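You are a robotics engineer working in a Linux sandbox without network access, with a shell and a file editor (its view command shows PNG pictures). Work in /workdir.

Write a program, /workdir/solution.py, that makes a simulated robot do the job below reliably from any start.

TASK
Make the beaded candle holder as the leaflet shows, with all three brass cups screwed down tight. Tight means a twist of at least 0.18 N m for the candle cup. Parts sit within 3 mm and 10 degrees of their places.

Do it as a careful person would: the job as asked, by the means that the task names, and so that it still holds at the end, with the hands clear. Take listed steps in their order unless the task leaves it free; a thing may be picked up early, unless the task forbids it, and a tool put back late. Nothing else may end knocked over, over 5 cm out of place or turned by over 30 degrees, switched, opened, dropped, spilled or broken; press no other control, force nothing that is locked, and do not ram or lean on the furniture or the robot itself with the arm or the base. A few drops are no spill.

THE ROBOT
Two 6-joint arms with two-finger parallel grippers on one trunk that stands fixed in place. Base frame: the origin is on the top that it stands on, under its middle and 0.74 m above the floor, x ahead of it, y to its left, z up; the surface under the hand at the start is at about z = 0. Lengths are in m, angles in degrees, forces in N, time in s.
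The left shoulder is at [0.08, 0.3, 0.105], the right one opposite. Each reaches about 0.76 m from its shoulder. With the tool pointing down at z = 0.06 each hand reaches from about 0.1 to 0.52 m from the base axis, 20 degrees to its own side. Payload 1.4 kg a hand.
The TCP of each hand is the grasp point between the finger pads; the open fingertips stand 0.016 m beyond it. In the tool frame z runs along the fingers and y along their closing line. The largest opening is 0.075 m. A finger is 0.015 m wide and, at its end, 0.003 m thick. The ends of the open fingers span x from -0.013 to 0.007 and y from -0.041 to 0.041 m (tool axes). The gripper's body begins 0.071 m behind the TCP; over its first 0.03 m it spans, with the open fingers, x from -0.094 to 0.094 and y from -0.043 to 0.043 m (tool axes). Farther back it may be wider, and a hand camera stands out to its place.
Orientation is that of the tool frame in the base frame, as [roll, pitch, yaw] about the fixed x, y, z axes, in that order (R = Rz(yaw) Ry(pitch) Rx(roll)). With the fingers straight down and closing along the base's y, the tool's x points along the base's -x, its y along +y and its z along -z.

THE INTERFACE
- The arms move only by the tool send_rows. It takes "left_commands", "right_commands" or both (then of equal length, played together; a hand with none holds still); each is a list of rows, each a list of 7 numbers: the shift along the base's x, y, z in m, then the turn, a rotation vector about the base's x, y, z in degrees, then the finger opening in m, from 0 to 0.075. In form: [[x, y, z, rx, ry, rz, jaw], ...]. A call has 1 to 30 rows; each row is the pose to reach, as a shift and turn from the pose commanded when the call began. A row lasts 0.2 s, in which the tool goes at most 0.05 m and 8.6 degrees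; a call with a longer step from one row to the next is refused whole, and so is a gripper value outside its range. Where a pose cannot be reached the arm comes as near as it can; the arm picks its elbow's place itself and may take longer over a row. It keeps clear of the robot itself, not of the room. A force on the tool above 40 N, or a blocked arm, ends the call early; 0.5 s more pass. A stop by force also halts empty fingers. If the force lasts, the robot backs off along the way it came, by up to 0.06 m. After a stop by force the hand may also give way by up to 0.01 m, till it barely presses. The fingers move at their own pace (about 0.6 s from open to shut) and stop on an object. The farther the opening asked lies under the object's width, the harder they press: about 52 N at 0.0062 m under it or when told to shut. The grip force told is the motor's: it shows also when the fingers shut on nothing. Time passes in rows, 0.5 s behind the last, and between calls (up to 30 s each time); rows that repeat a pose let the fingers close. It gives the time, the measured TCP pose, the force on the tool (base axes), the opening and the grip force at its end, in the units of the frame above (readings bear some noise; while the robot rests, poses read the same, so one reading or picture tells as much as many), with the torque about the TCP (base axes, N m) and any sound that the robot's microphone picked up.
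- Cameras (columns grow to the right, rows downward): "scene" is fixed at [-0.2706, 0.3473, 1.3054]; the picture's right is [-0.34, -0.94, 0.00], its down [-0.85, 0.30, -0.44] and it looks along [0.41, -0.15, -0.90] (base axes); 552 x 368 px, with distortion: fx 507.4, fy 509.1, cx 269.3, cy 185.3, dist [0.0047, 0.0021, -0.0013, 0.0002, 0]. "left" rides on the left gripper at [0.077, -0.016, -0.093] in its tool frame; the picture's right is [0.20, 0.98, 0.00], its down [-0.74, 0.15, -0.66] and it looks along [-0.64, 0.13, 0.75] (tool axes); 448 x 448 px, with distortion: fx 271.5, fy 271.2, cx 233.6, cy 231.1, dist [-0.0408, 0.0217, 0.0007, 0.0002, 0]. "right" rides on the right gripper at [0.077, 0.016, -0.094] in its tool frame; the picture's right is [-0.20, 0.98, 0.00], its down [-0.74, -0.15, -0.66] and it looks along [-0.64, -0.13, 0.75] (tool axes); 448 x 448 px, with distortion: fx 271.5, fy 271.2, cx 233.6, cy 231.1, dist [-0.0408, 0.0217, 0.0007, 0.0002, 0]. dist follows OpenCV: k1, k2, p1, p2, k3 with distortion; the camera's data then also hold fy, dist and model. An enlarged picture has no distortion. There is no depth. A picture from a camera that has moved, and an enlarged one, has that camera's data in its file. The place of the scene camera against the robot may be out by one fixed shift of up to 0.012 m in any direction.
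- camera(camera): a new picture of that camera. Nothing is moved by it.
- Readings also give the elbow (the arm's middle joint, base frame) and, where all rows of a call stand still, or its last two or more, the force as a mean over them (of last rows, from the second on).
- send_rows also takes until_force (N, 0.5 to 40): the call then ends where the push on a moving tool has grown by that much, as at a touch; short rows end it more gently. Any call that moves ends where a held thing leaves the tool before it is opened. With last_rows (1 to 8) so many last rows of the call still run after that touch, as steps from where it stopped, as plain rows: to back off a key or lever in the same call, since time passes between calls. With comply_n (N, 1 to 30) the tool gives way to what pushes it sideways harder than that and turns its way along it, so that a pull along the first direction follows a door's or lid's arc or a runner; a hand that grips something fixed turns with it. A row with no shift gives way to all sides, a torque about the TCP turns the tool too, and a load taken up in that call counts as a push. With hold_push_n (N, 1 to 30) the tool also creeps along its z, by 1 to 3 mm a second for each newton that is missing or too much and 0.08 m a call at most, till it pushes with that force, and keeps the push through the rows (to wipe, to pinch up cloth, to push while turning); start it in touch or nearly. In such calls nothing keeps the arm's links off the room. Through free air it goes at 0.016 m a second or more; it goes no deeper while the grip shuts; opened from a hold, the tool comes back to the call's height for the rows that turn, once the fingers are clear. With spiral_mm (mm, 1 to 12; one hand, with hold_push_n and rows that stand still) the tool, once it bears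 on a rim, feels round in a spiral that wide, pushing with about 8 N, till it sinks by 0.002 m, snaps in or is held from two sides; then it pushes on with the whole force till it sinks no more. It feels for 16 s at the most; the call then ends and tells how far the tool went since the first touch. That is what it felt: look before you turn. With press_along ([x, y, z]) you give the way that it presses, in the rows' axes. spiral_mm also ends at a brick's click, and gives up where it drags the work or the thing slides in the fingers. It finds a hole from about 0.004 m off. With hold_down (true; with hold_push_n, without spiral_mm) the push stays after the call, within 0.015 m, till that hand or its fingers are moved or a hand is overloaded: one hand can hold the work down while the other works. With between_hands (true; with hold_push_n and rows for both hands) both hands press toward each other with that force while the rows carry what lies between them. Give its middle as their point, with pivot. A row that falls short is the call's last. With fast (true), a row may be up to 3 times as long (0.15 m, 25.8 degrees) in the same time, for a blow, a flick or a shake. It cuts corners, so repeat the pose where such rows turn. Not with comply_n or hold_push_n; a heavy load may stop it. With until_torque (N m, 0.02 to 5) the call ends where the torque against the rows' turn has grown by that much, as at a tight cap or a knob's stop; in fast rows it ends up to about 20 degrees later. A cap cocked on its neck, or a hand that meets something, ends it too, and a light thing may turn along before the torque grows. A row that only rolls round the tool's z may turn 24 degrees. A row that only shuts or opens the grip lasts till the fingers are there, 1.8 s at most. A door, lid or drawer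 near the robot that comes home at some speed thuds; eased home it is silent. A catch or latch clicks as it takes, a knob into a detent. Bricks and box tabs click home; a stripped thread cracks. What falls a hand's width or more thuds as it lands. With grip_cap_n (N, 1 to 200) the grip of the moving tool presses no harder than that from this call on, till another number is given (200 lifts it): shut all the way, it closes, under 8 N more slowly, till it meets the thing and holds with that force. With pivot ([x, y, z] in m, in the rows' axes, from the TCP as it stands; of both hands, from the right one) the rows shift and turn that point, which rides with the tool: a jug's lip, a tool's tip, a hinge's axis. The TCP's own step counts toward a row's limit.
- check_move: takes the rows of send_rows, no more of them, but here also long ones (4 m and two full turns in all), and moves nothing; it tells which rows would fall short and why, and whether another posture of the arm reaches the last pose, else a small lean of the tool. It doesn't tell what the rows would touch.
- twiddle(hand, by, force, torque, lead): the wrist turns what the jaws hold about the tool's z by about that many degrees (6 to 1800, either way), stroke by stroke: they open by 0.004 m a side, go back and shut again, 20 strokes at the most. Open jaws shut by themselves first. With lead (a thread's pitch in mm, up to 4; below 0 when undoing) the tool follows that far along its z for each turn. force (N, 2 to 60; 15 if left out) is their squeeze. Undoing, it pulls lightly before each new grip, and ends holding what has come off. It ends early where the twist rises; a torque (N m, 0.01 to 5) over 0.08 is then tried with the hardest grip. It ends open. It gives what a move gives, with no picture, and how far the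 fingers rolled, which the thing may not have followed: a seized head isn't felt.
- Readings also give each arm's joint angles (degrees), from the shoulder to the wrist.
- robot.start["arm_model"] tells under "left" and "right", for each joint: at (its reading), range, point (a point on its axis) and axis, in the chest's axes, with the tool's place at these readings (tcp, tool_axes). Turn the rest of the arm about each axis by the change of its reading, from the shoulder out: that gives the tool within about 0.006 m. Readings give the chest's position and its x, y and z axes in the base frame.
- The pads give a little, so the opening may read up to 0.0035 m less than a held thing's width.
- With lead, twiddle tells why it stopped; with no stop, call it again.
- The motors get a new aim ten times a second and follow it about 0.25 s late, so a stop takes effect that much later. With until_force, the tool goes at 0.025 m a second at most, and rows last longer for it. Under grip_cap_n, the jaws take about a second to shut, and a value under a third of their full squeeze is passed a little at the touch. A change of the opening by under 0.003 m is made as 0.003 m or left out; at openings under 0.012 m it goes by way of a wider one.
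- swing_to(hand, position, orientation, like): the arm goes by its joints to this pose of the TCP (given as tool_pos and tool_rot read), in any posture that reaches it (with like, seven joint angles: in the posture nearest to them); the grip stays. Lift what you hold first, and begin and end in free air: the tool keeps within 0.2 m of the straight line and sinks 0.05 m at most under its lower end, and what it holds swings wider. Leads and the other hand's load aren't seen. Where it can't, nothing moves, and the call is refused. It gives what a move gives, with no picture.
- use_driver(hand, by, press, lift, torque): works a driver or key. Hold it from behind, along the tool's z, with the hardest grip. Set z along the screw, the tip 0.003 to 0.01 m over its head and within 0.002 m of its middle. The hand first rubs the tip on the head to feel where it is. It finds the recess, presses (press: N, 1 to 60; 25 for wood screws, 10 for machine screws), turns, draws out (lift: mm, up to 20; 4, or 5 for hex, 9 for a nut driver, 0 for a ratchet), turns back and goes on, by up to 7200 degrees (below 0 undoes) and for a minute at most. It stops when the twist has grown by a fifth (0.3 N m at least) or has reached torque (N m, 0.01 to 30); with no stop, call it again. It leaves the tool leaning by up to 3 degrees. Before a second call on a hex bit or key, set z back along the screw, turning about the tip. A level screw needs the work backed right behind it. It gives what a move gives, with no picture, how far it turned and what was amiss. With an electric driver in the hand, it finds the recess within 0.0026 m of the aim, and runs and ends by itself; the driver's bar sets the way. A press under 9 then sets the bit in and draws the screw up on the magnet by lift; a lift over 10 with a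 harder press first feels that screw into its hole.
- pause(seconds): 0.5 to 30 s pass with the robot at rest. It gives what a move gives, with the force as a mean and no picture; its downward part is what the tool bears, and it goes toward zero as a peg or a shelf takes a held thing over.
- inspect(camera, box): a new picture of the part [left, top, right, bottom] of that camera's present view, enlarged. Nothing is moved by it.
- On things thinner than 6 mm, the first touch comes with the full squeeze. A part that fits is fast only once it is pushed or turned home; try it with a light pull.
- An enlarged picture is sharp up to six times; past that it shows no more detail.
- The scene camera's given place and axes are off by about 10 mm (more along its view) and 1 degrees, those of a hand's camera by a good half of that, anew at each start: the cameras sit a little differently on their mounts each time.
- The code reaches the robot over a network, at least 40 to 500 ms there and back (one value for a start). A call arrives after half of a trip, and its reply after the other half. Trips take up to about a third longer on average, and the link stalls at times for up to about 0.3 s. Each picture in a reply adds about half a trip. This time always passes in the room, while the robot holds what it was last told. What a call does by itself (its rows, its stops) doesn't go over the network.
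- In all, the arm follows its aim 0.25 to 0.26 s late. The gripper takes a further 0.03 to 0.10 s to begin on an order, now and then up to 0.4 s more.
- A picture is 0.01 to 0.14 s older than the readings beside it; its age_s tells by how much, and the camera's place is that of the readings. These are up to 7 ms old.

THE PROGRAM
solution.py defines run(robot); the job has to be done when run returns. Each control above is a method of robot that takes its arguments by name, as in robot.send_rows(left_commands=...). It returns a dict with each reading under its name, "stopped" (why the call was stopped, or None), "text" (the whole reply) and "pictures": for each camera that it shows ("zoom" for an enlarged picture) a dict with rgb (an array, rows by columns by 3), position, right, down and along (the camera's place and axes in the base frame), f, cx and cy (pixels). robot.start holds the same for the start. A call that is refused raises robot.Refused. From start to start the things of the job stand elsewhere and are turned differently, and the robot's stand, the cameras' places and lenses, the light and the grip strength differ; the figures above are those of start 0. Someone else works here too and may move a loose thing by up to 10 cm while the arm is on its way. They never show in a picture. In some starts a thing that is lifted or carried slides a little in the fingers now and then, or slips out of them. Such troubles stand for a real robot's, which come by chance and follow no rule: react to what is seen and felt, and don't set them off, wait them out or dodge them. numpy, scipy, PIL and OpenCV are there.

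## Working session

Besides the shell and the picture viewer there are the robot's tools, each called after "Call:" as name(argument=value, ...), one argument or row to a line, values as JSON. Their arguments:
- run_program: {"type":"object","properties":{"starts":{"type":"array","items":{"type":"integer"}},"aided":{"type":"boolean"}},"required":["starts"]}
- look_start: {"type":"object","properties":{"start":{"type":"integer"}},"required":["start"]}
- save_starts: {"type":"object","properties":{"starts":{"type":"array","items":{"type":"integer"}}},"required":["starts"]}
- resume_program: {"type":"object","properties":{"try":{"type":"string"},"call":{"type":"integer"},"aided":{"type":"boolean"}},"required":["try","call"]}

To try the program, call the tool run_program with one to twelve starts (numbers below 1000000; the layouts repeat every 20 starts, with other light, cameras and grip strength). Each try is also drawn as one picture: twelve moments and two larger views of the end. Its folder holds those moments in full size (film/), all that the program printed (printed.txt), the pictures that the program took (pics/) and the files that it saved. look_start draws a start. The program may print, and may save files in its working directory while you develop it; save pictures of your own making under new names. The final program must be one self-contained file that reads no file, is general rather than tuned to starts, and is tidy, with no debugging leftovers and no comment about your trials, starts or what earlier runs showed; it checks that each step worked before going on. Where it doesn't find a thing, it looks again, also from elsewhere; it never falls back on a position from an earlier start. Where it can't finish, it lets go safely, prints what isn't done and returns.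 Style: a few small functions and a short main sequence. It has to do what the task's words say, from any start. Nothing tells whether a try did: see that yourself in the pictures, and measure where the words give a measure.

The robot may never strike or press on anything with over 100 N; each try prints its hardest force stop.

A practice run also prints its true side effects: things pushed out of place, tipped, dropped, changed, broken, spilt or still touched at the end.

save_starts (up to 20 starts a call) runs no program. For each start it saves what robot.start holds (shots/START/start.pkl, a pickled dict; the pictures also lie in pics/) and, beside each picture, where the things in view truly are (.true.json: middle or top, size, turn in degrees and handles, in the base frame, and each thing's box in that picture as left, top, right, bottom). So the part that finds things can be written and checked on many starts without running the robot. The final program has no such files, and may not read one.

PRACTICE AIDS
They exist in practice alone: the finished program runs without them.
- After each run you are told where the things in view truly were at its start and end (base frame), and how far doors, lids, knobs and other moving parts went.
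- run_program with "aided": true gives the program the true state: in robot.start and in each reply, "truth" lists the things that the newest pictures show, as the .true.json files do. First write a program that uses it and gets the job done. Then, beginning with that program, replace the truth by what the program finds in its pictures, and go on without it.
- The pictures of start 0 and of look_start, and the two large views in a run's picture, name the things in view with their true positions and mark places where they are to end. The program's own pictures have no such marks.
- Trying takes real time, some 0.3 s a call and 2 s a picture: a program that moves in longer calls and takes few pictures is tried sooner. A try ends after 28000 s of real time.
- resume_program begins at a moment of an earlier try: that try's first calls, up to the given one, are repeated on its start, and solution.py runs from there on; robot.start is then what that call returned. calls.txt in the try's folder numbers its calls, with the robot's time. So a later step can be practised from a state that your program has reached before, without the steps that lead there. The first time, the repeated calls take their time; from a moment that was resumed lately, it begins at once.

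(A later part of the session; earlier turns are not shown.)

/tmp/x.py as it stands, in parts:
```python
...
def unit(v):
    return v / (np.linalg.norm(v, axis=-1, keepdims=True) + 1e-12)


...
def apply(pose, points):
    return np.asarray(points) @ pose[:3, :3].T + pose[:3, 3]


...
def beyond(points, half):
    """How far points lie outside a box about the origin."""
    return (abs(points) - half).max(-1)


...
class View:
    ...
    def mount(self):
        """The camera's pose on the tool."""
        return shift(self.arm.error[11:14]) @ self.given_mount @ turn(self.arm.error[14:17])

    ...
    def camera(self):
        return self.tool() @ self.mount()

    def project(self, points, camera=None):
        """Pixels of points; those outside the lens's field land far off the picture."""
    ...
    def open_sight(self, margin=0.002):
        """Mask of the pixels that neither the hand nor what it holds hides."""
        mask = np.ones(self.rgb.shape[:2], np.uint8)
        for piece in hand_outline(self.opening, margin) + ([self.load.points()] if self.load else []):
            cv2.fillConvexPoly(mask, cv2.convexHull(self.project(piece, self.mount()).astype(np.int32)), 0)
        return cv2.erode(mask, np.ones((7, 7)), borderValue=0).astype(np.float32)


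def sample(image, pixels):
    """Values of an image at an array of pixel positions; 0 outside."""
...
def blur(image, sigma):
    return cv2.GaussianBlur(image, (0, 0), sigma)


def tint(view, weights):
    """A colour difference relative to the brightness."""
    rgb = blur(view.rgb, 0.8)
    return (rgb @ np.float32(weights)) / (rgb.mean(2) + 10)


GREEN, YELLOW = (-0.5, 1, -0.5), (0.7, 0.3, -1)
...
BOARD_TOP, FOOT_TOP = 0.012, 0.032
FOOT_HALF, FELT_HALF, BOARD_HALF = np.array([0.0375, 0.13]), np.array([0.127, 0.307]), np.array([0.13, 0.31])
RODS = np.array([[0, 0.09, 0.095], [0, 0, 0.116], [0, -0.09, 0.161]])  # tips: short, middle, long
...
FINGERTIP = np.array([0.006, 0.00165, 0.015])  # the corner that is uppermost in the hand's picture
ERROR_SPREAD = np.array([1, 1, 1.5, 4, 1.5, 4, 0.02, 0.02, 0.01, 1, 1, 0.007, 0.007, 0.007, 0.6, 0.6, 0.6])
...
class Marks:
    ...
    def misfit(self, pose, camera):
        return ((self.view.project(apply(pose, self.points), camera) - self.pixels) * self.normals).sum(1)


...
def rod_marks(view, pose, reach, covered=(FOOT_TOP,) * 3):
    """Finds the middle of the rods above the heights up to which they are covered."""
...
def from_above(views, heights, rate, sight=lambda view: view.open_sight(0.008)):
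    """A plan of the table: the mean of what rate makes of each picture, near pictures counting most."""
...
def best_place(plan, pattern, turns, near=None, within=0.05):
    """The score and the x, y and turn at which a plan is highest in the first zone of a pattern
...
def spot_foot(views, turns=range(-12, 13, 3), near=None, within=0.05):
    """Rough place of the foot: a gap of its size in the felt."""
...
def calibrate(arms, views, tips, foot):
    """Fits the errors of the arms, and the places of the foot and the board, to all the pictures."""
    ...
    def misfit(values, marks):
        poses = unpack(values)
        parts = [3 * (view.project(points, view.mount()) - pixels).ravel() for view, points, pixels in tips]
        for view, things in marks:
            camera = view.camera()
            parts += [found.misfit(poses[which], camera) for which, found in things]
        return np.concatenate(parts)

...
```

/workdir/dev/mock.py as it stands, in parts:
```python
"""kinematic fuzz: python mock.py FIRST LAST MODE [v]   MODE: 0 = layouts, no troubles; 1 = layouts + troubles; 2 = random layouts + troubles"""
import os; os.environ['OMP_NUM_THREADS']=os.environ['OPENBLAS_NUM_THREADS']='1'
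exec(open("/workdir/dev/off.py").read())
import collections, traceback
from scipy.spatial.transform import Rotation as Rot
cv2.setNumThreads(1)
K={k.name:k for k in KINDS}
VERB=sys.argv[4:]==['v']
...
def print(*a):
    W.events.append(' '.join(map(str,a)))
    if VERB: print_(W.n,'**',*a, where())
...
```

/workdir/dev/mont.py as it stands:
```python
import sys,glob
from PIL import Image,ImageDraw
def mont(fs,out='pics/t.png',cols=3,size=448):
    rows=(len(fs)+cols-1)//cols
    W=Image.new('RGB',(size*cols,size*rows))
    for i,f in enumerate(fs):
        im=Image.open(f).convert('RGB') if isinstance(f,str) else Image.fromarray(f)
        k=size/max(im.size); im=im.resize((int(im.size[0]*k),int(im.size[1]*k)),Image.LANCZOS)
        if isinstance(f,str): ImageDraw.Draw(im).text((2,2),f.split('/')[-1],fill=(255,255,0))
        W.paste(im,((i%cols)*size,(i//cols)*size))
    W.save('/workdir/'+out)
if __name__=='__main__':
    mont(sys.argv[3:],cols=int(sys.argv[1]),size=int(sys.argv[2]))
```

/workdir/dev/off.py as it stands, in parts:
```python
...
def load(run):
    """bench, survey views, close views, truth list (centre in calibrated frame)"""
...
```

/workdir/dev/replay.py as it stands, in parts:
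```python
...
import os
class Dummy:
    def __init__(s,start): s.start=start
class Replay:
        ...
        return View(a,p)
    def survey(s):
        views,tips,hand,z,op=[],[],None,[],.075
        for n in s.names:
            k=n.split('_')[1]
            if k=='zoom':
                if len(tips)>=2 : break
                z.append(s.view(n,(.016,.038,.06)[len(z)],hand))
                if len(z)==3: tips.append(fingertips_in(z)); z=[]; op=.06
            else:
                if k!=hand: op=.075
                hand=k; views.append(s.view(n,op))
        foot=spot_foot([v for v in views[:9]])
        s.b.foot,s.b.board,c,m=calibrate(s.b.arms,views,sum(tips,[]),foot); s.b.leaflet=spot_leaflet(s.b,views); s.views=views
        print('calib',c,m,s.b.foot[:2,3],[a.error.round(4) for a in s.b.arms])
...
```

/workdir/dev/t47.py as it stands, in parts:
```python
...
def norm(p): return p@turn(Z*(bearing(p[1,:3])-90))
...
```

```bash
cd /workdir/dev; cp -r ../src ../src_v5; python - <<'EOF'
import re
s=open('replay.py').read()
s=s.replace("        foot=spot_foot([v for v in views[:9]])\n","        s.views,s.tips=views,sum(tips,[])\n        if not fit: return\n        foot=spot_foot([v for v in views[:9]])\n").replace("def survey(s):","def survey(s,fit=True):")
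s+='''
RUNS=[(d.split('/')[-1][:3],int(d.split('start')[-1])) for r in ('032','039','040','044','046','049') for d in sorted(glob.glob(f'/workdir/runs/{r}_start*'))]
def true_foot(start):
    for c in('scene','left','right'):
        for t in json.load(open(f'/workdir/shots/{start}/pics/000_{c}.true.json'))['things']:
            if t['name']=='slate foot': return np.array(t['centre'][:2])
'''
s="import os; os.environ['OMP_NUM_THREADS']=os.environ['OPENBLAS_NUM_THREADS']='1'\n"+s.replace("class Dummy","cv2.setNumThreads(1)\nclass Dummy")
open('replay.py','w').write(s)
EOF
cat > t64.py <<'EOF'
"""audit of the surveys: python t64.py PART"""
from replay import *
def pattern(grid):
    outside = beyond(grid, FOOT_HALF)
    return (outside > 0.004) & (outside < 0.03), outside < 0
out={}
for run_,start in RUNS[int(sys.argv[1])::2]:
    R=Replay(run_,start); R.survey(False); b=R.b; V=R.views
    first=spot_foot(V[:9]); T=true_foot(start)
    per=[]
    for v in V:
        felt=from_above([v],(BOARD_TOP+FOOT_TOP)/2,lambda view: np.clip(tint(view,GREEN)/.04-1.3,-1,1))
        per.append(best_place(felt,pattern,range(-12,13,3)))
    own=[spot_foot([v for v in V if v.arm is a]) for a in b.arms]
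    foot,board,c,m=calibrate(b.arms,V,R.tips,first)
    line=f'{start} first {((first[:2]-T)*1e3).round()} fit {((foot[:2,3]-T)*1e3).round()} {c} {m:.2f} tips {len(R.tips)}'
    for a,o in zip(b.arms,own):
        W=[v for v in V if v.arm is a]; good=tot=0
        for v in W:
            mk=rod_marks(v,foot,2.5); good+=(abs(mk.misfit(foot,v.camera()))<1).sum()
            pts=np.array([[x,y,z] for x,y,tip in RODS for z in np.arange(tip-.002,FOOT_TOP+.002,-.003)])
            tot+=(sample(v.open_sight(),v.project(apply(foot,pts)))>.99).sum()
        line+=f' | {a.hand[0]} own {None if o is None else ((o[:2]-T)*1e3).round()} rods {good}/{tot} n>.9 {sum(p[0]>.9 for p,v in zip(per,V) if v.arm is a)} e {abs(a.error/ERROR_SPREAD).max():.1f}'
    print(line,flush=True); out[start]=dict(per=per,first=first,foot=foot,err=[a.error for a in b.arms],hands=[v.arm.hand for v in V])
pickle.dump(out,open(f'/tmp/a{sys.argv[1]}.pkl','wb'))
EOF
(python t64.py 0 > /tmp/a0.txt 2>&1 &  python t64.py 1 > /tmp/a1.txt 2>&1; wait); sort -n /tmp/a0.txt /tmp/a1.txt | sed 's/\. */ /g; s/  */ /g'
```

```text
40 first [ 5 11 ] fit [ 3 -2 ] 3702 0 32 tips 6 | l own [ 5 11 ] rods 608/610 n> 9 9 e 1 6 | r own [ 5 -9 ] rods 535/601 n> 9 5 e 0 9
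42 first [ -9 -15 ] fit [-1 6 ] 3407 0 24 tips 6 | l own [ -9 -17 ] rods 527/527 n> 9 8 e 1 8 | r own [-11 -15 ] rods 484/566 n> 9 8 e 1 4
43 first [ 11 -19 ] fit [-3 1 ] 3363 0 29 tips 6 | l own [ 9 -13 ] rods 548/545 n> 9 7 e 1 0 | r own [7 5 ] rods 401/461 n> 9 5 e 1 9
44 first [-3 -5 ] fit [2 0 ] 3444 0 25 tips 6 | l own [-3 -3 ] rods 512/521 n> 9 7 e 1 2 | r own [ 7 -3 ] rods 538/589 n> 9 6 e 0 9
45 first [-3 7 ] fit [-3 -0 ] 3470 0 27 tips 6 | l own [-3 9 ] rods 534/534 n> 9 7 e 0 8 | r own [5 9 ] rods 450/523 n> 9 8 e 0 8
47 first [-7 5 ] fit [7 1 ] 3861 0 31 tips 6 | l own [-7 7 ] rods 564/587 n> 9 7 e 1 2 | r own [ 21 -11 ] rods 617/676 n> 9 7 e 1 8
48 first [ 3 -5 ] fit [-1 4 ] 3754 0 27 tips 6 | l own [ 3 -7 ] rods 669/672 n> 9 9 e 1 1 | r own [ 11 -15 ] rods 529/587 n> 9 5 e 1 3
49 first [ -7 -17 ] fit [-1 2 ] 3608 0 27 tips 6 | l own [ -3 -13 ] rods 570/585 n> 9 7 e 1 1 | r own [ -3 -11 ] rods 588/597 n> 9 7 e 1 5
51 first [ 25 -45 ] fit [-12 4 ] 3189 0 35 tips 6 | l own [ 17 -21 ] rods 459/484 n> 9 10 e 1 3 | r own [ 1 15 ] rods 405/470 n> 9 8 e 1 0
53 first [33 3 ] fit [-7 0 ] 3540 0 35 tips 6 | l own [ 27 -17 ] rods 487/499 n> 9 8 e 1 6 | r own [-5 -5 ] rods 552/554 n> 9 8 e 1 9
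54 first [17 5 ] fit [-7 1 ] 3351 0 28 tips 6 | l own [15 -9 ] rods 506/511 n> 9 8 e 0 8 | r own [-1 9 ] rods 418/443 n> 9 7 e 0 9
56 first [ 7 -9 ] fit [0 1 ] 3696 0 25 tips 6 | l own [ 7 -9 ] rods 634/665 n> 9 9 e 1 4 | r own [-5 1 ] rods 505/564 n> 9 6 e 1 3
121 first [-5 -7 ] fit [-4 6 ] 3252 0 27 tips 6 | l own [-3 -9 ] rods 531/552 n> 9 8 e 1 8 | r own [-1 15 ] rods 410/487 n> 9 8 e 0 9
122 first [ 3 -15 ] fit [0 5 ] 3591 0 27 tips 6 | l own [ 3 -13 ] rods 558/560 n> 9 8 e 1 8 | r own [ -3 -13 ] rods 516/556 n> 9 8 e 0 8
123 first [ 3 -17 ] fit [-5 1 ] 3356 0 30 tips 6 | l own [ 3 -15 ] rods 537/538 n> 9 7 e 0 7 | r own [7 5 ] rods 446/514 n> 9 4 e 1 2
126 first [-5 -3 ] fit [-11 2 ] 3643 0 33 tips 4 | l own [ 1 -9 ] rods 632/659 n> 9 9 e 1 8 | r own [ 5 37 ] rods 520/562 n> 9 5 e 1 1
127 first [-7 5 ] fit [6 1 ] 3782 0 28 tips 6 | l own [-7 7 ] rods 571/588 n> 9 7 e 1 1 | r own [ 13 -19 ] rods 625/653 n> 9 7 e 1 3
130 first [-3 -9 ] fit [9 4 ] 3676 0 25 tips 6 | l own [-1 -9 ] rods 586/592 n> 9 7 e 1 4 | r own [ -5 -21 ] rods 552/595 n> 9 8 e 0 8
131 first [ 25 -47 ] fit [-13 3 ] 3360 0 30 tips 6 | l own [ 17 -23 ] rods 509/516 n> 9 9 e 1 2 | r own [ 7 19 ] rods 399/463 n> 9 8 e 0 8
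132 first [ 27 -31 ] fit [-6 -1 ] 3672 0 32 tips 6 | l own [ 19 -33 ] rods 573/606 n> 9 7 e 1 2 | r own [ -1 -19 ] rods 540/574 n> 9 7 e 0 9
135 first [ 7 -3 ] fit [-11 -0 ] 3727 0 32 tips 6 | l own [ 5 -3 ] rods 633/649 n> 9 9 e 0 9 | r own [19 35 ] rods 481/500 n> 9 6 e 1 2
137 first [-9 11 ] fit [3 1 ] 3511 0 28 tips 6 | l own [-7 11 ] rods 531/531 n> 9 7 e 1 1 | r own [7 7 ] rods 494/527 n> 9 7 e 0 9
138 first [13 3 ] fit [-0 -4 ] 3514 0 27 tips 6 | l own [11 1 ] rods 532/535 n> 9 7 e 1 0 | r own [-17 -9 ] rods 508/529 n> 9 7 e 1 5
139 first [ 5 -19 ] fit [-7 2 ] 3537 0 25 tips 6 | l own [ 3 -19 ] rods 553/570 n> 9 10 e 1 8 | r own [11 5 ] rods 512/524 n> 9 7 e 0 7
140 first [1 7 ] fit [ 3 -2 ] 3750 0 29 tips 6 | l own [1 9 ] rods 643/645 n> 9 9 e 1 6 | r own [ 5 -11 ] rods 600/619 n> 9 5 e 0 7
144 first [ 9 -5 ] fit [ 2 -0 ] 3474 0 25 tips 6 | l own [ 7 -3 ] rods 569/583 n> 9 7 e 1 3 | r own [ -1 -15 ] rods 412/433 n> 9 8 e 1 2
145 first [ 1 -3 ] fit [-2 -1 ] 3595 0 29 tips 6 | l own [ 1 -1 ] rods 582/581 n> 9 8 e 0 9 | r own [ 7 15 ] rods 445/481 n> 9 8 e 0 8
148 first [1 1 ] fit [-0 4 ] 3627 0 28 tips 6 | l own [-1 1 ] rods 652/654 n> 9 9 e 1 3 | r own [ 9 -15 ] rods 510/580 n> 9 5 e 1 2
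149 first [ 1 -15 ] fit [-0 2 ] 3870 0 26 tips 6 | l own [ 3 -9 ] rods 607/621 n> 9 7 e 0 8 | r own [ 9 -13 ] rods 649/653 n> 9 7 e 1 8
153 first [41 17 ] fit [-6 -0 ] 3567 0 32 tips 6 | l own [ 35 -11 ] rods 489/503 n> 9 8 e 1 7 | r own [-7 -3 ] rods 571/581 n> 9 8 e 1 3
154 first [27 11 ] fit [-6 1 ] 3591 0 28 tips 6 | l own [ 27 -11 ] rods 544/555 n> 9 8 e 1 4 | r own [5 5 ] rods 525/534 n> 9 6 e 0 7
156 first [-1 1 ] fit [-1 0 ] 3507 0 31 tips 6 | l own [-1 1 ] rods 620/659 n> 9 9 e 1 4 | r own [-17 -1 ] rods 530/578 n> 9 5 e 1 3
164 first [ 5 -9 ] fit [1 1 ] 3554 0 28 tips 6 | l own [ 5 -7 ] rods 561/575 n> 9 7 e 1 1 | r own [-9 -7 ] rods 501/590 n> 9 6 e 1 1
165 first [ 3 -5 ] fit [-2 -1 ] 3570 0 30 tips 6 | l own [ 3 -1 ] rods 589/591 n> 9 7 e 0 9 | r own [ 9 17 ] rods 431/478 n> 9 7 e 0 6
166 first [9 1 ] fit [-11 3 ] 3464 0 34 tips 6 | l own [15 -3 ] rods 615/682 n> 9 9 e 1 7 | r own [ 9 21 ] rods 394/480 n> 9 4 e 1 1
169 first [ 3 -5 ] fit [1 2 ] 3633 0 30 tips 6 | l own [ 7 -1 ] rods 559/577 n> 9 7 e 1 2 | r own [ -3 -15 ] rods 580/592 n> 9 7 e 1 6
171 first [ 17 -15 ] fit [-13 4 ] 3309 0 26 tips 6 | l own [ 13 -15 ] rods 531/537 n> 9 7 e 2 0 | r own [ 9 23 ] rods 508/540 n> 9 6 e 0 9
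172 first [ 37 -25 ] fit [-6 -2 ] 3684 0 37 tips 6 | l own [ 27 -31 ] rods 641/663 n> 9 7 e 1 2 | r own [ 5 -21 ] rods 524/573 n> 9 7 e 1 2
173 first [41 3 ] fit [-5 -0 ] 3599 0 31 tips 6 | l own [ 33 -15 ] rods 486/508 n> 9 7 e 1 8 | r own [ -5 -17 ] rods 549/571 n> 9 8 e 1 4
176 first [ 1 -7 ] fit [0 1 ] 3567 0 32 tips 6 | l own [ 3 -7 ] rods 613/641 n> 9 8 e 2 7 | r own [-13 -5 ] rods 476/532 n> 9 7 e 1 4
184 first [-1 -5 ] fit [1 0 ] 3541 0 28 tips 6 | l own [-1 -3 ] rods 557/564 n> 9 7 e 0 9 | r own [ 5 -5 ] rods 477/522 n> 9 7 e 0 8
185 first [-9 9 ] fit [-4 0 ] 3385 0 27 tips 5 | l own [-9 9 ] rods 499/500 n> 9 8 e 1 3 | r own [ 7 15 ] rods 471/533 n> 9 7 e 0 8
200 first [7 5 ] fit [ 4 -2 ] 3833 0 28 tips 6 | l own [7 9 ] rods 656/656 n> 9 9 e 1 6 | r own [ 7 -11 ] rods 527/581 n> 9 6 e 0 9
201 first [ 9 -15 ] fit [-5 6 ] 3457 0 31 tips 6 | l own [ 9 -11 ] rods 544/572 n> 9 9 e 1 7 | r own [5 9 ] rods 462/519 n> 9 7 e 0 8
202 first [ -3 -23 ] fit [-0 6 ] 3412 0 29 tips 6 | l own [ -1 -21 ] rods 519/521 n> 9 8 e 1 8 | r own [ -5 -15 ] rods 444/496 n> 9 8 e 1 7
203 first [17 -1 ] fit [-3 1 ] 3389 0 27 tips 6 | l own [13 -3 ] rods 556/559 n> 9 7 e 1 6 | r own [ 1 -1 ] rods 399/445 n> 9 7 e 0 8
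206 first [ 1 -5 ] fit [-10 2 ] 3581 0 31 tips 6 | l own [ 7 -5 ] rods 642/680 n> 9 9 e 1 8 | r own [11 39 ] rods 474/553 n> 9 4 e 1 1
207 first [-7 3 ] fit [5 0 ] 3793 0 26 tips 6 | l own [-7 5 ] rods 556/573 n> 9 7 e 1 4 | r own [ 13 -15 ] rods 599/660 n> 9 7 e 1 2
208 first [-1 -1 ] fit [0 3 ] 3830 0 30 tips 6 | l own [-1 -1 ] rods 652/651 n> 9 10 e 1 4 | r own [ 5 -7 ] rods 619/683 n> 9 6 e 1 8
210 first [-13 -9 ] fit [8 3 ] 3539 0 26 tips 6 | l own [-11 -5 ] rods 537/544 n> 9 7 e 1 0 | r own [ -1 -21 ] rods 544/572 n> 9 7 e 1 6
214 first [ 21 -35 ] fit [-7 1 ] 3384 0 29 tips 6 | l own [ 15 -21 ] rods 487/488 n> 9 7 e 0 8 | r own [-3 -3 ] rods 436/491 n> 9 8 e 1 4
215 first [13 -7 ] fit [-11 -2 ] 3634 0 30 tips 6 | l own [11 -7 ] rods 673/687 n> 9 9 e 1 2 | r own [-1 33 ] rods 410/456 n> 9 6 e 1 2
217 first [-7 21 ] fit [4 0 ] 3510 0 33 tips 6 | l own [-5 23 ] rods 529/541 n> 9 7 e 1 0 | r own [11 15 ] rods 492/520 n> 9 7 e 1 1
219 first [ 5 -13 ] fit [-5 2 ] 3485 0 32 tips 6 | l own [ 3 -13 ] rods 567/582 n> 9 8 e 1 8 | r own [1 5 ] rods 469/521 n> 9 6 e 1 0
220 first [-5 11 ] fit [ 4 -2 ] 3670 0 28 tips 5 | l own [-5 11 ] rods 620/621 n> 9 9 e 2 2 | r own [ 7 -9 ] rods 555/614 n> 9 6 e 0 8
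223 first [-15 -5 ] fit [-3 1 ] 3311 0 33 tips 6 | l own [-15 -7 ] rods 487/489 n> 9 8 e 2 2 | r own [5 9 ] rods 463/566 n> 9 6 e 1 3
224 first [ 7 -3 ] fit [1 1 ] 3557 0 26 tips 6 | l own [ 5 -3 ] rods 599/608 n> 9 7 e 1 1 | r own [ -1 -13 ] rods 424/457 n> 9 8 e 0 8
225 first [-9 1 ] fit [-2 -0 ] 3478 0 29 tips 3 | l own [-7 1 ] rods 512/510 n> 9 8 e 0 6 | r own [9 5 ] rods 533/600 n> 9 6 e 2 1
227 first [-5 5 ] fit [6 1 ] 3681 0 31 tips 6 | l own [-5 7 ] rods 565/583 n> 9 7 e 1 0 | r own [ 5 -25 ] rods 588/647 n> 9 7 e 1 1
229 first [ 3 -19 ] fit [1 2 ] 3838 0 28 tips 6 | l own [ 5 -15 ] rods 579/592 n> 9 7 e 1 2 | r own [ 7 -5 ] rods 616/622 n> 9 7 e 1 6
231 first [21 1 ] fit [-13 5 ] 3536 0 25 tips 6 | l own [ 19 -15 ] rods 559/566 n> 9 7 e 1 0 | r own [11 31 ] rods 494/524 n> 9 6 e 1 2
232 first [ 37 -17 ] fit [-7 -1 ] 3550 0 34 tips 6 | l own [ 31 -33 ] rods 541/568 n> 9 7 e 1 2 | r own [ 1 -15 ] rods 505/589 n> 9 7 e 1 2
233 first [ 45 -89 ] fit [ -4 -15 ] 2508 0 40 tips 6 | l own [ 29 -37 ] rods 451/459 n> 9 9 e 1 8 | r own [-15 -11 ] rods 56/540 n> 9 6 e 1 4
234 first [ 25 -29 ] fit [-6 1 ] 3450 0 28 tips 6 | l own [ 19 -13 ] rods 549/547 n> 9 8 e 0 8 | r own [-3 3 ] rods 446/475 n> 9 8 e 0 8
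236 first [9 1 ] fit [-1 1 ] 3746 0 32 tips 5 | l own [9 1 ] rods 631/675 n> 9 10 e 1 2 | r own [-11 5 ] rods 527/571 n> 9 5 e 1 3
238 first [11 -5 ] fit [ 2 -4 ] 3329 0 29 tips 6 | l own [ 9 -5 ] rods 506/511 n> 9 7 e 0 9 | r own [-17 -7 ] rods 444/467 n> 9 6 e 1 4
```

```bash
cd /workdir/dev; cat > t65.py <<'EOF'
from replay import *
D={**pickle.load(open('/tmp/a0.pkl','rb')),**pickle.load(open('/tmp/a1.pkl','rb'))}
rows=[]
for s,d in D.items():
    T=true_foot(s)
    for n,((sc,p),h) in enumerate(zip(d['per'],d['hands'])):
        if p is not None: rows.append((s,n,h=='left',sc,*((p[:2]-T)*1e3),p[2]))
rows=np.array(rows); dist=np.hypot(rows[:,4],rows[:,5])
for lo,hi in((0,.6),(.6,.7),(.7,.8),(.8,.9),(.9,1),(1,1.1),(1.1,1.3),(1.3,2)):
    m=(rows[:,3]>lo)&(rows[:,3]<=hi); print(lo,hi,m.sum(),np.percentile(dist[m],[50,90,99,100]).round(),(dist[m]>70).sum())
print(rows[(rows[:,3]>.9)&(dist>55)].round(2))
print(rows[(rows[:,0]==233)&(rows[:,3]>.7)].round(2))
R=Replay('049',225); R.survey(False); print([t[0].arm.hand for t in R.tips])
R=Replay('039',126); R.survey(False); print([t[0].arm.hand for t in R.tips])
EOF
python t65.py; cd ..; python dev/mont.py 6 300 $(ls runs/049_start225/pics/*zoom.png | head -6) $(ls runs/039_start126/pics/*zoom.png | head -6)
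```

```text
0 0.6 188 [436. 518. 607. 609.] 188
0.6 0.7 203 [398. 455. 552. 557.] 196
0.7 0.8 148 [245. 448. 473. 475.] 120
0.8 0.9 151 [171. 272. 345. 351.] 93
0.9 1 171 [ 48. 221. 280. 300.] 81
1 1.1 183 [ 40. 208. 238. 240.] 80
1.1 1.3 249 [ 18.  47. 194. 201.] 9
1.3 2 355 [13. 26. 46. 57.] 0
[[  40.    1.    1. ...  135.   47.   -6.]
 [  43.    6.    1. ... -165.  139.    6.]
 [  43.   11.    1. ... -175.  127.    3.]
 ...
 [ 234.   14.    0. ... -175.  -75.    0.]
 [ 238.    6.    1. ... -167.  245.   -3.]
 [ 238.   11.    1. ... -163.   89.   -3.]]
[[ 233.      1.      1.      0.93   43.     17.      3.  ]
 [ 233.      2.      1.      1.11   45.    -23.     -3.  ]
 [ 233.      3.      1.      1.1    31.    -51.      3.  ]
 [ 233.      4.      1.      0.85 -165.   -227.      3.  ]
 [ 233.      5.      1.      0.91 -155.    125.      0.  ]
 [ 233.      6.      1.      0.95 -153.    121.     -3.  ]
 [ 233.      7.      1.      0.71 -161.    237.     -3.  ]
 [ 233.      9.      1.      1.54   27.    -35.      0.  ]
 [ 233.     10.      1.      1.4    21.    -25.      0.  ]
 [ 233.     11.      1.      1.05 -151.    -11.      0.  ]
 [ 233.     12.      1.      1.33   39.    -41.      0.  ]
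 [ 233.     14.      0.      0.95 -183.   -155.      3.  ]
 [ 233.     15.      0.      0.97  -31.    -15.      3.  ]
 [ 233.     16.      0.      0.72 -189.   -185.      3.  ]
 [ 233.     19.      0.      1.33  -17.     -9.      6.  ]
 [ 233.     20.      0.      1.45  -13.     -9.      6.  ]
 [ 233.     21.      0.      1.18  -15.     -5.      3.  ]
 [ 233.     22.      0.      0.88 -173.   -111.      9.  ]
 [ 233.     23.      0.      1.32  -15.     -9.      3.  ]]
['left', 'left', 'left']
['left', 'left', 'right', 'right']
```

View /workdir/pics/t.png

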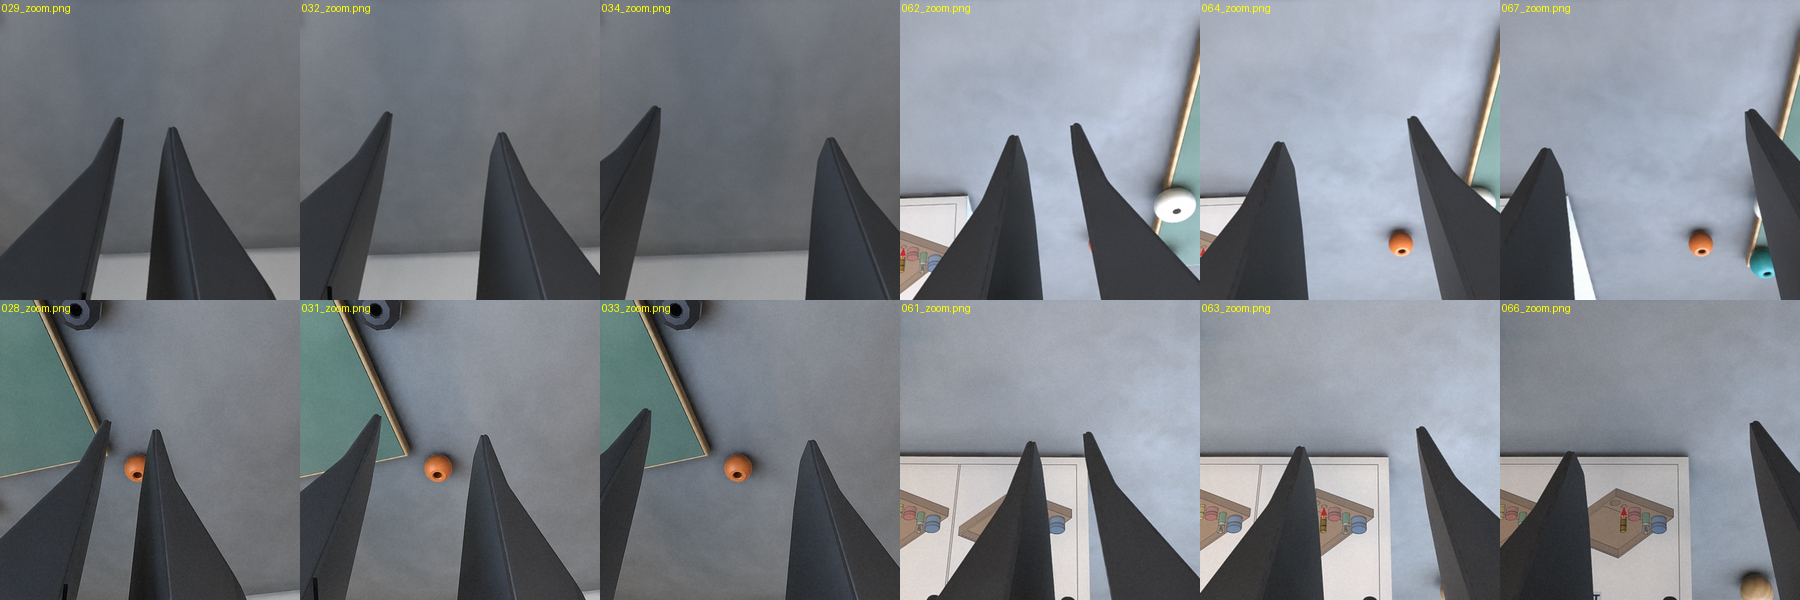

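```bash
cd /workdir/dev; cat > t66.py <<'EOF'
from replay import *
import replay
rows=[]
def fingertips_in(views):
    greys = [blur(view.rgb.mean(2), 0.8) for view in views]
    behind, found = np.max(greys, axis=0), []
    for view, grey in zip(views, greys):
        dark = cv2.morphologyEx(np.uint8(grey < 0.78 * behind), cv2.MORPH_OPEN, np.ones((3, 3)))
        points = (FINGERTIP + Y * view.opening / 2) * [[1, -1, 1], [1, 1, 1]]
        guess = view.project(points, view.mount())
        upward = unit(view.project(points.mean(0) + Z * 0.002, view.mount()) - guess.mean(0))
        count, labels, stats, _ = cv2.connectedComponentsWithStats(dark)
        tips = []
        for label in (n for n in range(1, count) if stats[n, cv2.CC_STAT_AREA] > 300):
            pixels = np.argwhere(labels == label)[:, ::-1]
            height = pixels @ upward
            tips.append(pixels[height > height.max() - 2.5].mean(0) + upward)
        pairs=sorted((np.array(p) for p in itertools.permutations(tips,2)),key=lambda p:np.linalg.norm(p[1]-p[0]-guess[1]+guess[0]))
        rel=lambda p:(np.linalg.norm(p[1]-p[0]-guess[1]+guess[0])-3)/np.ptp(guess[:,0])
        rows.append((S,view.arm.hand=='left',view.opening*1e3,len(tips),rel(pairs[0]) if pairs else 9,rel(pairs[1]) if pairs else 9,np.linalg.norm(pairs[0][1]-pairs[0][0])/np.linalg.norm(guess[1]-guess[0]) if pairs else 0,*((pairs[0]-guess).mean(0) if pairs else (0,0))))
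    return [1]
replay.fingertips_in=fingertips_in
for r,S in RUNS: Replay(r,S).survey(False)
rows=np.array(rows); np.set_printoptions(threshold=9999)
print(np.percentile(rows[:,3:],[0,1,10,50,90,99,100],axis=0).round(2))
print(rows[(rows[:,4]>.12)|(rows[:,5]<.4)].round(2))
EOF
python t66.py
```

```text
[[  2.    -0.03   0.14   0.87 -48.69 -68.96]
 [  2.    -0.03   0.19   0.88 -32.43 -37.69]
 [  2.    -0.01   0.66   0.94 -16.32 -18.65]
 [  2.     0.02   1.99   1.01   1.89   0.87]
 [  3.     0.08   2.09   1.08  21.56  19.84]
 [  5.     0.19   2.18   1.17  35.54  30.65]
 [  5.     0.42   2.43   1.41  41.97  36.81]]
[[ 40.     1.    60.     3.     0.04   0.16   1.05  19.97   6.83]
 [ 49.     0.    60.     3.     0.15   0.48   1.14  24.21 -17.38]
 [ 56.     1.    38.     3.    -0.01   0.15   1.   -11.79  23.15]
 [126.     1.    16.     3.     0.19   1.6    1.08 -40.41  -5.17]
 [126.     0.    38.     2.     0.15   2.17   1.16   9.33  10.74]
 [131.     0.    60.     3.    -0.01   0.39   1.    -1.21 -17.86]
 [140.     1.    60.     2.     0.13   2.12   1.1   -4.43   9.27]
 [149.     0.    16.     2.     0.14   2.16   1.17 -13.99  -0.04]
 [149.     0.    38.     2.     0.14   2.17   1.16 -16.57   0.41]
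 [149.     0.    60.     3.     0.15   0.83   1.16 -18.81   2.86]
 [156.     1.    38.     3.     0.     0.3    1.02  22.13 -10.92]
 [169.     0.    60.     4.     0.07   0.15   1.08   5.35 -35.89]
 [171.     1.    38.     2.     0.13   2.16   1.14 -18.06  11.23]
 [171.     1.    60.     2.     0.13   2.16   1.14 -15.63  13.6 ]
 [171.     0.    38.     3.     0.     0.28   0.98  -0.69  15.79]
 [176.     1.    38.     5.     0.11   0.14   0.87  -6.02 -12.44]
 [185.     0.    60.     2.     0.42   2.43   1.41 -48.69  24.45]
 [206.     0.    60.     3.     0.03   0.36   0.96   0.77   6.47]
 [207.     0.    38.     3.    -0.01   0.4    0.99  -7.86  17.82]
 [208.     0.    38.     2.     0.12   2.15   1.14   8.85  15.87]
 [208.     0.    60.     2.     0.12   2.15   1.13   6.83  18.2 ]
 [219.     0.    38.     3.     0.02   0.36   1.03   8.06   2.7 ]
 [219.     0.    60.     3.     0.02   0.21   1.03   4.49   5.04]
 [220.     1.    16.     2.     0.12   2.15   1.16  10.77  -3.64]
 [220.     1.    38.     2.     0.14   2.17   1.16  13.35  -3.71]
 [220.     1.    60.     4.     0.16   0.19   1.17  16.96  -0.78]
 [225.     0.    16.     2.     0.19   2.22   1.23  -4.11  -7.31]
 [225.     0.    38.     2.     0.21   2.24   1.22  -7.11  -6.53]
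 [225.     0.    60.     2.     0.22   2.25   1.22 -10.48  -4.03]
 [231.     0.    60.     3.     0.02   0.28   0.96  18.    21.38]
 [236.     1.    38.     2.     0.18   2.     1.    17.88  36.81]]
```

```bash
cd /workdir/dev; cat ed.py; grep -n "log(" ../src/20_calib.py ../src/40_survey.py ../src/70_assemble.py | head -30; sed -n '/^def calibrate/,$p' ../src/20_calib.py; sed -n '/^def survey/,/^def site_marks/p' ../src/40_survey.py
```

```text
def sub(f,*pairs):
    s=open('/workdir/'+f).read()
    for a,b in zip(pairs[::2],pairs[1::2]):
        assert s.count(a)==1,(f,a,s.count(a))
        s=s.replace(a,b)
    open('/workdir/'+f,'w').write(s)
../src/40_survey.py:78:    log("calibrated", len(views), len(tips), count, misfit)
../src/40_survey.py:111:    log("  site", values[:3] * 1e3, values[3:], len(misfit(values)), (abs(misfit(values)) < 0.7).sum(), np.median(abs(misfit(values))), site=(marks, moved(values)))
../src/40_survey.py:128:    log("  foot", bench.foot[:3, 3] * 1e3, bearing(bench.foot[:3, 0]), place * [1e3, 1e3, 1])
../src/40_survey.py:132:    log("  foot", bench.foot[:3, 3] * 1e3, bearing(bench.foot[:3, 0]))
../src/70_assemble.py:35:    log("  est", *[hole_at(arm, s, rod) * 1e3 for s in (bench.foot, first, site, site)], heading, truth=(arm, rod))
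../src/70_assemble.py:37:    log("  aligned", hole_at(arm, site, rod) * 1e3, truth=(arm, rod))
../src/70_assemble.py:53:            log("  push", hole_at(arm, site, rod) * 1e3, pressed * 1e3, arm.force(), truth=(arm, rod))
../src/70_assemble.py:73:        log("  bottom", hole * 1e3, truth=(arm, rod))
../src/70_assemble.py:90:    log("  slide", drop * 1e3, to_seat * 1e3)
../src/70_assemble.py:118:            log("SEEN", kind.name, rod, (pose - seat)[:3, 3] * 1e3)
../src/70_assemble.py:171:        log("  stroke", self.turned, np.array(self.arm.reply[self.arm.hand + "_moment"]) * 100, self.arm.force(), self.arm.opening(), (self.arm.pose() - self.pose(self.heading()))[:3, 3] * 1e3, (stopped or "")[:50], truth=(self.arm, self.rod))
../src/70_assemble.py:181:            log("   step", found[-1], self.heading(), self.arm.force(), self.arm.opening(), truth=(self.arm, self.rod))
../src/70_assemble.py:182:        log("  twists", friction, np.array(found) * 100, truth=(self.arm, self.rod))
def calibrate(arms, views, tips, foot):
    """Fits the errors of the arms, and the places of the foot and the board, to all the pictures."""
    def unpack(values):
        for arm, error in zip(arms, values[6:].reshape(-1, 17)):
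            arm.error = error
        return level_pose(values[:3]), level_pose(values[:3] + values[3:6])

    def misfit(values, marks):
        poses = unpack(values)
        parts = [3 * (view.project(points, view.mount()) - pixels).ravel() for view, points, pixels in tips]
        for view, things in marks:
            camera = view.camera()
            parts += [found.misfit(poses[which], camera) for which, found in things]
        return np.concatenate(parts)

    start = np.concatenate([foot, np.zeros(3 + 17 * len(arms))])
    spread = np.concatenate([[0.1, 0.1, 10, 0.01, 0.01, 2], *[ERROR_SPREAD] * len(arms)])
    values = robust_fit(lambda v: misfit(v, []), start, spread, 5)
    marks = [(view, [(0, rough_foot_marks(view, foot))]) for view in views]
    for tolerance, reach in ((12, 12), (8, 7), (4, 4), (3, 2.5), (3, 0)):
        values = robust_fit(lambda v: misfit(v, marks), start, spread, tolerance, begin=values)
        foot_pose, board_pose = unpack(values)
        if reach:
            marks = [(view, [(0, foot_marks(view, foot_pose, reach)), (0, rod_marks(view, foot_pose, reach)),
                             (1, board_marks(view, board_pose, reach))]) for view in views]
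    left = misfit(values, marks)
    return foot_pose, board_pose, len(left), np.median(abs(left))


def rough_foot_marks(view, foot):
    """Marks on the foot's outline, wherever near the given place this one picture shows it."""
    place = spot_foot([view], near=foot, within=0.07)
    points, outward = rectangle(FOOT_HALF, FOOT_TOP, 0.02)
    pose = level_pose(foot if place is None else place)
    outward = outward @ pose[:3, :3].T
    pixels, normals = across(view, view.camera(), apply(pose, points), np.cross(Z, outward), outward)
    return Marks(view, points, pixels, normals, (sample(view.open_sight(), pixels) > 0.99) & (place is not None))
def survey(bench):
    """Looks all over the table with both hands, calibrates them and notes where everything is."""
    views, tips, foot, spread = [], [], None, next(bench.lookouts)
    for arm in bench.arms:
        arm.error = np.zeros(17)
        rise(arm)
    for arm in bench.arms:
        views += look_from(arm, lookouts(arm, spread))
        tips += fingertip_marks(arm)
        foot = spot_foot(views) if foot is None else foot
        if foot is None:
            raise Trouble("the foot is not to be seen")
        views += look_from(arm, postures_facing(arm, np.array([*foot[:2], FOOT_TOP])))
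        sweep(arm, REST[arm.hand])
    bench.foot, bench.board, count, misfit = calibrate(bench.arms, views, tips, foot)
    log("calibrated", len(views), len(tips), count, misfit)
    if count < 1500 or misfit > 0.8:
        raise Trouble("the pictures of the foot do not agree")
    bench.leaflet = spot_leaflet(bench, views)
    list_parts(bench, views)


def site_marks(bench, sight, pose, reach):
```

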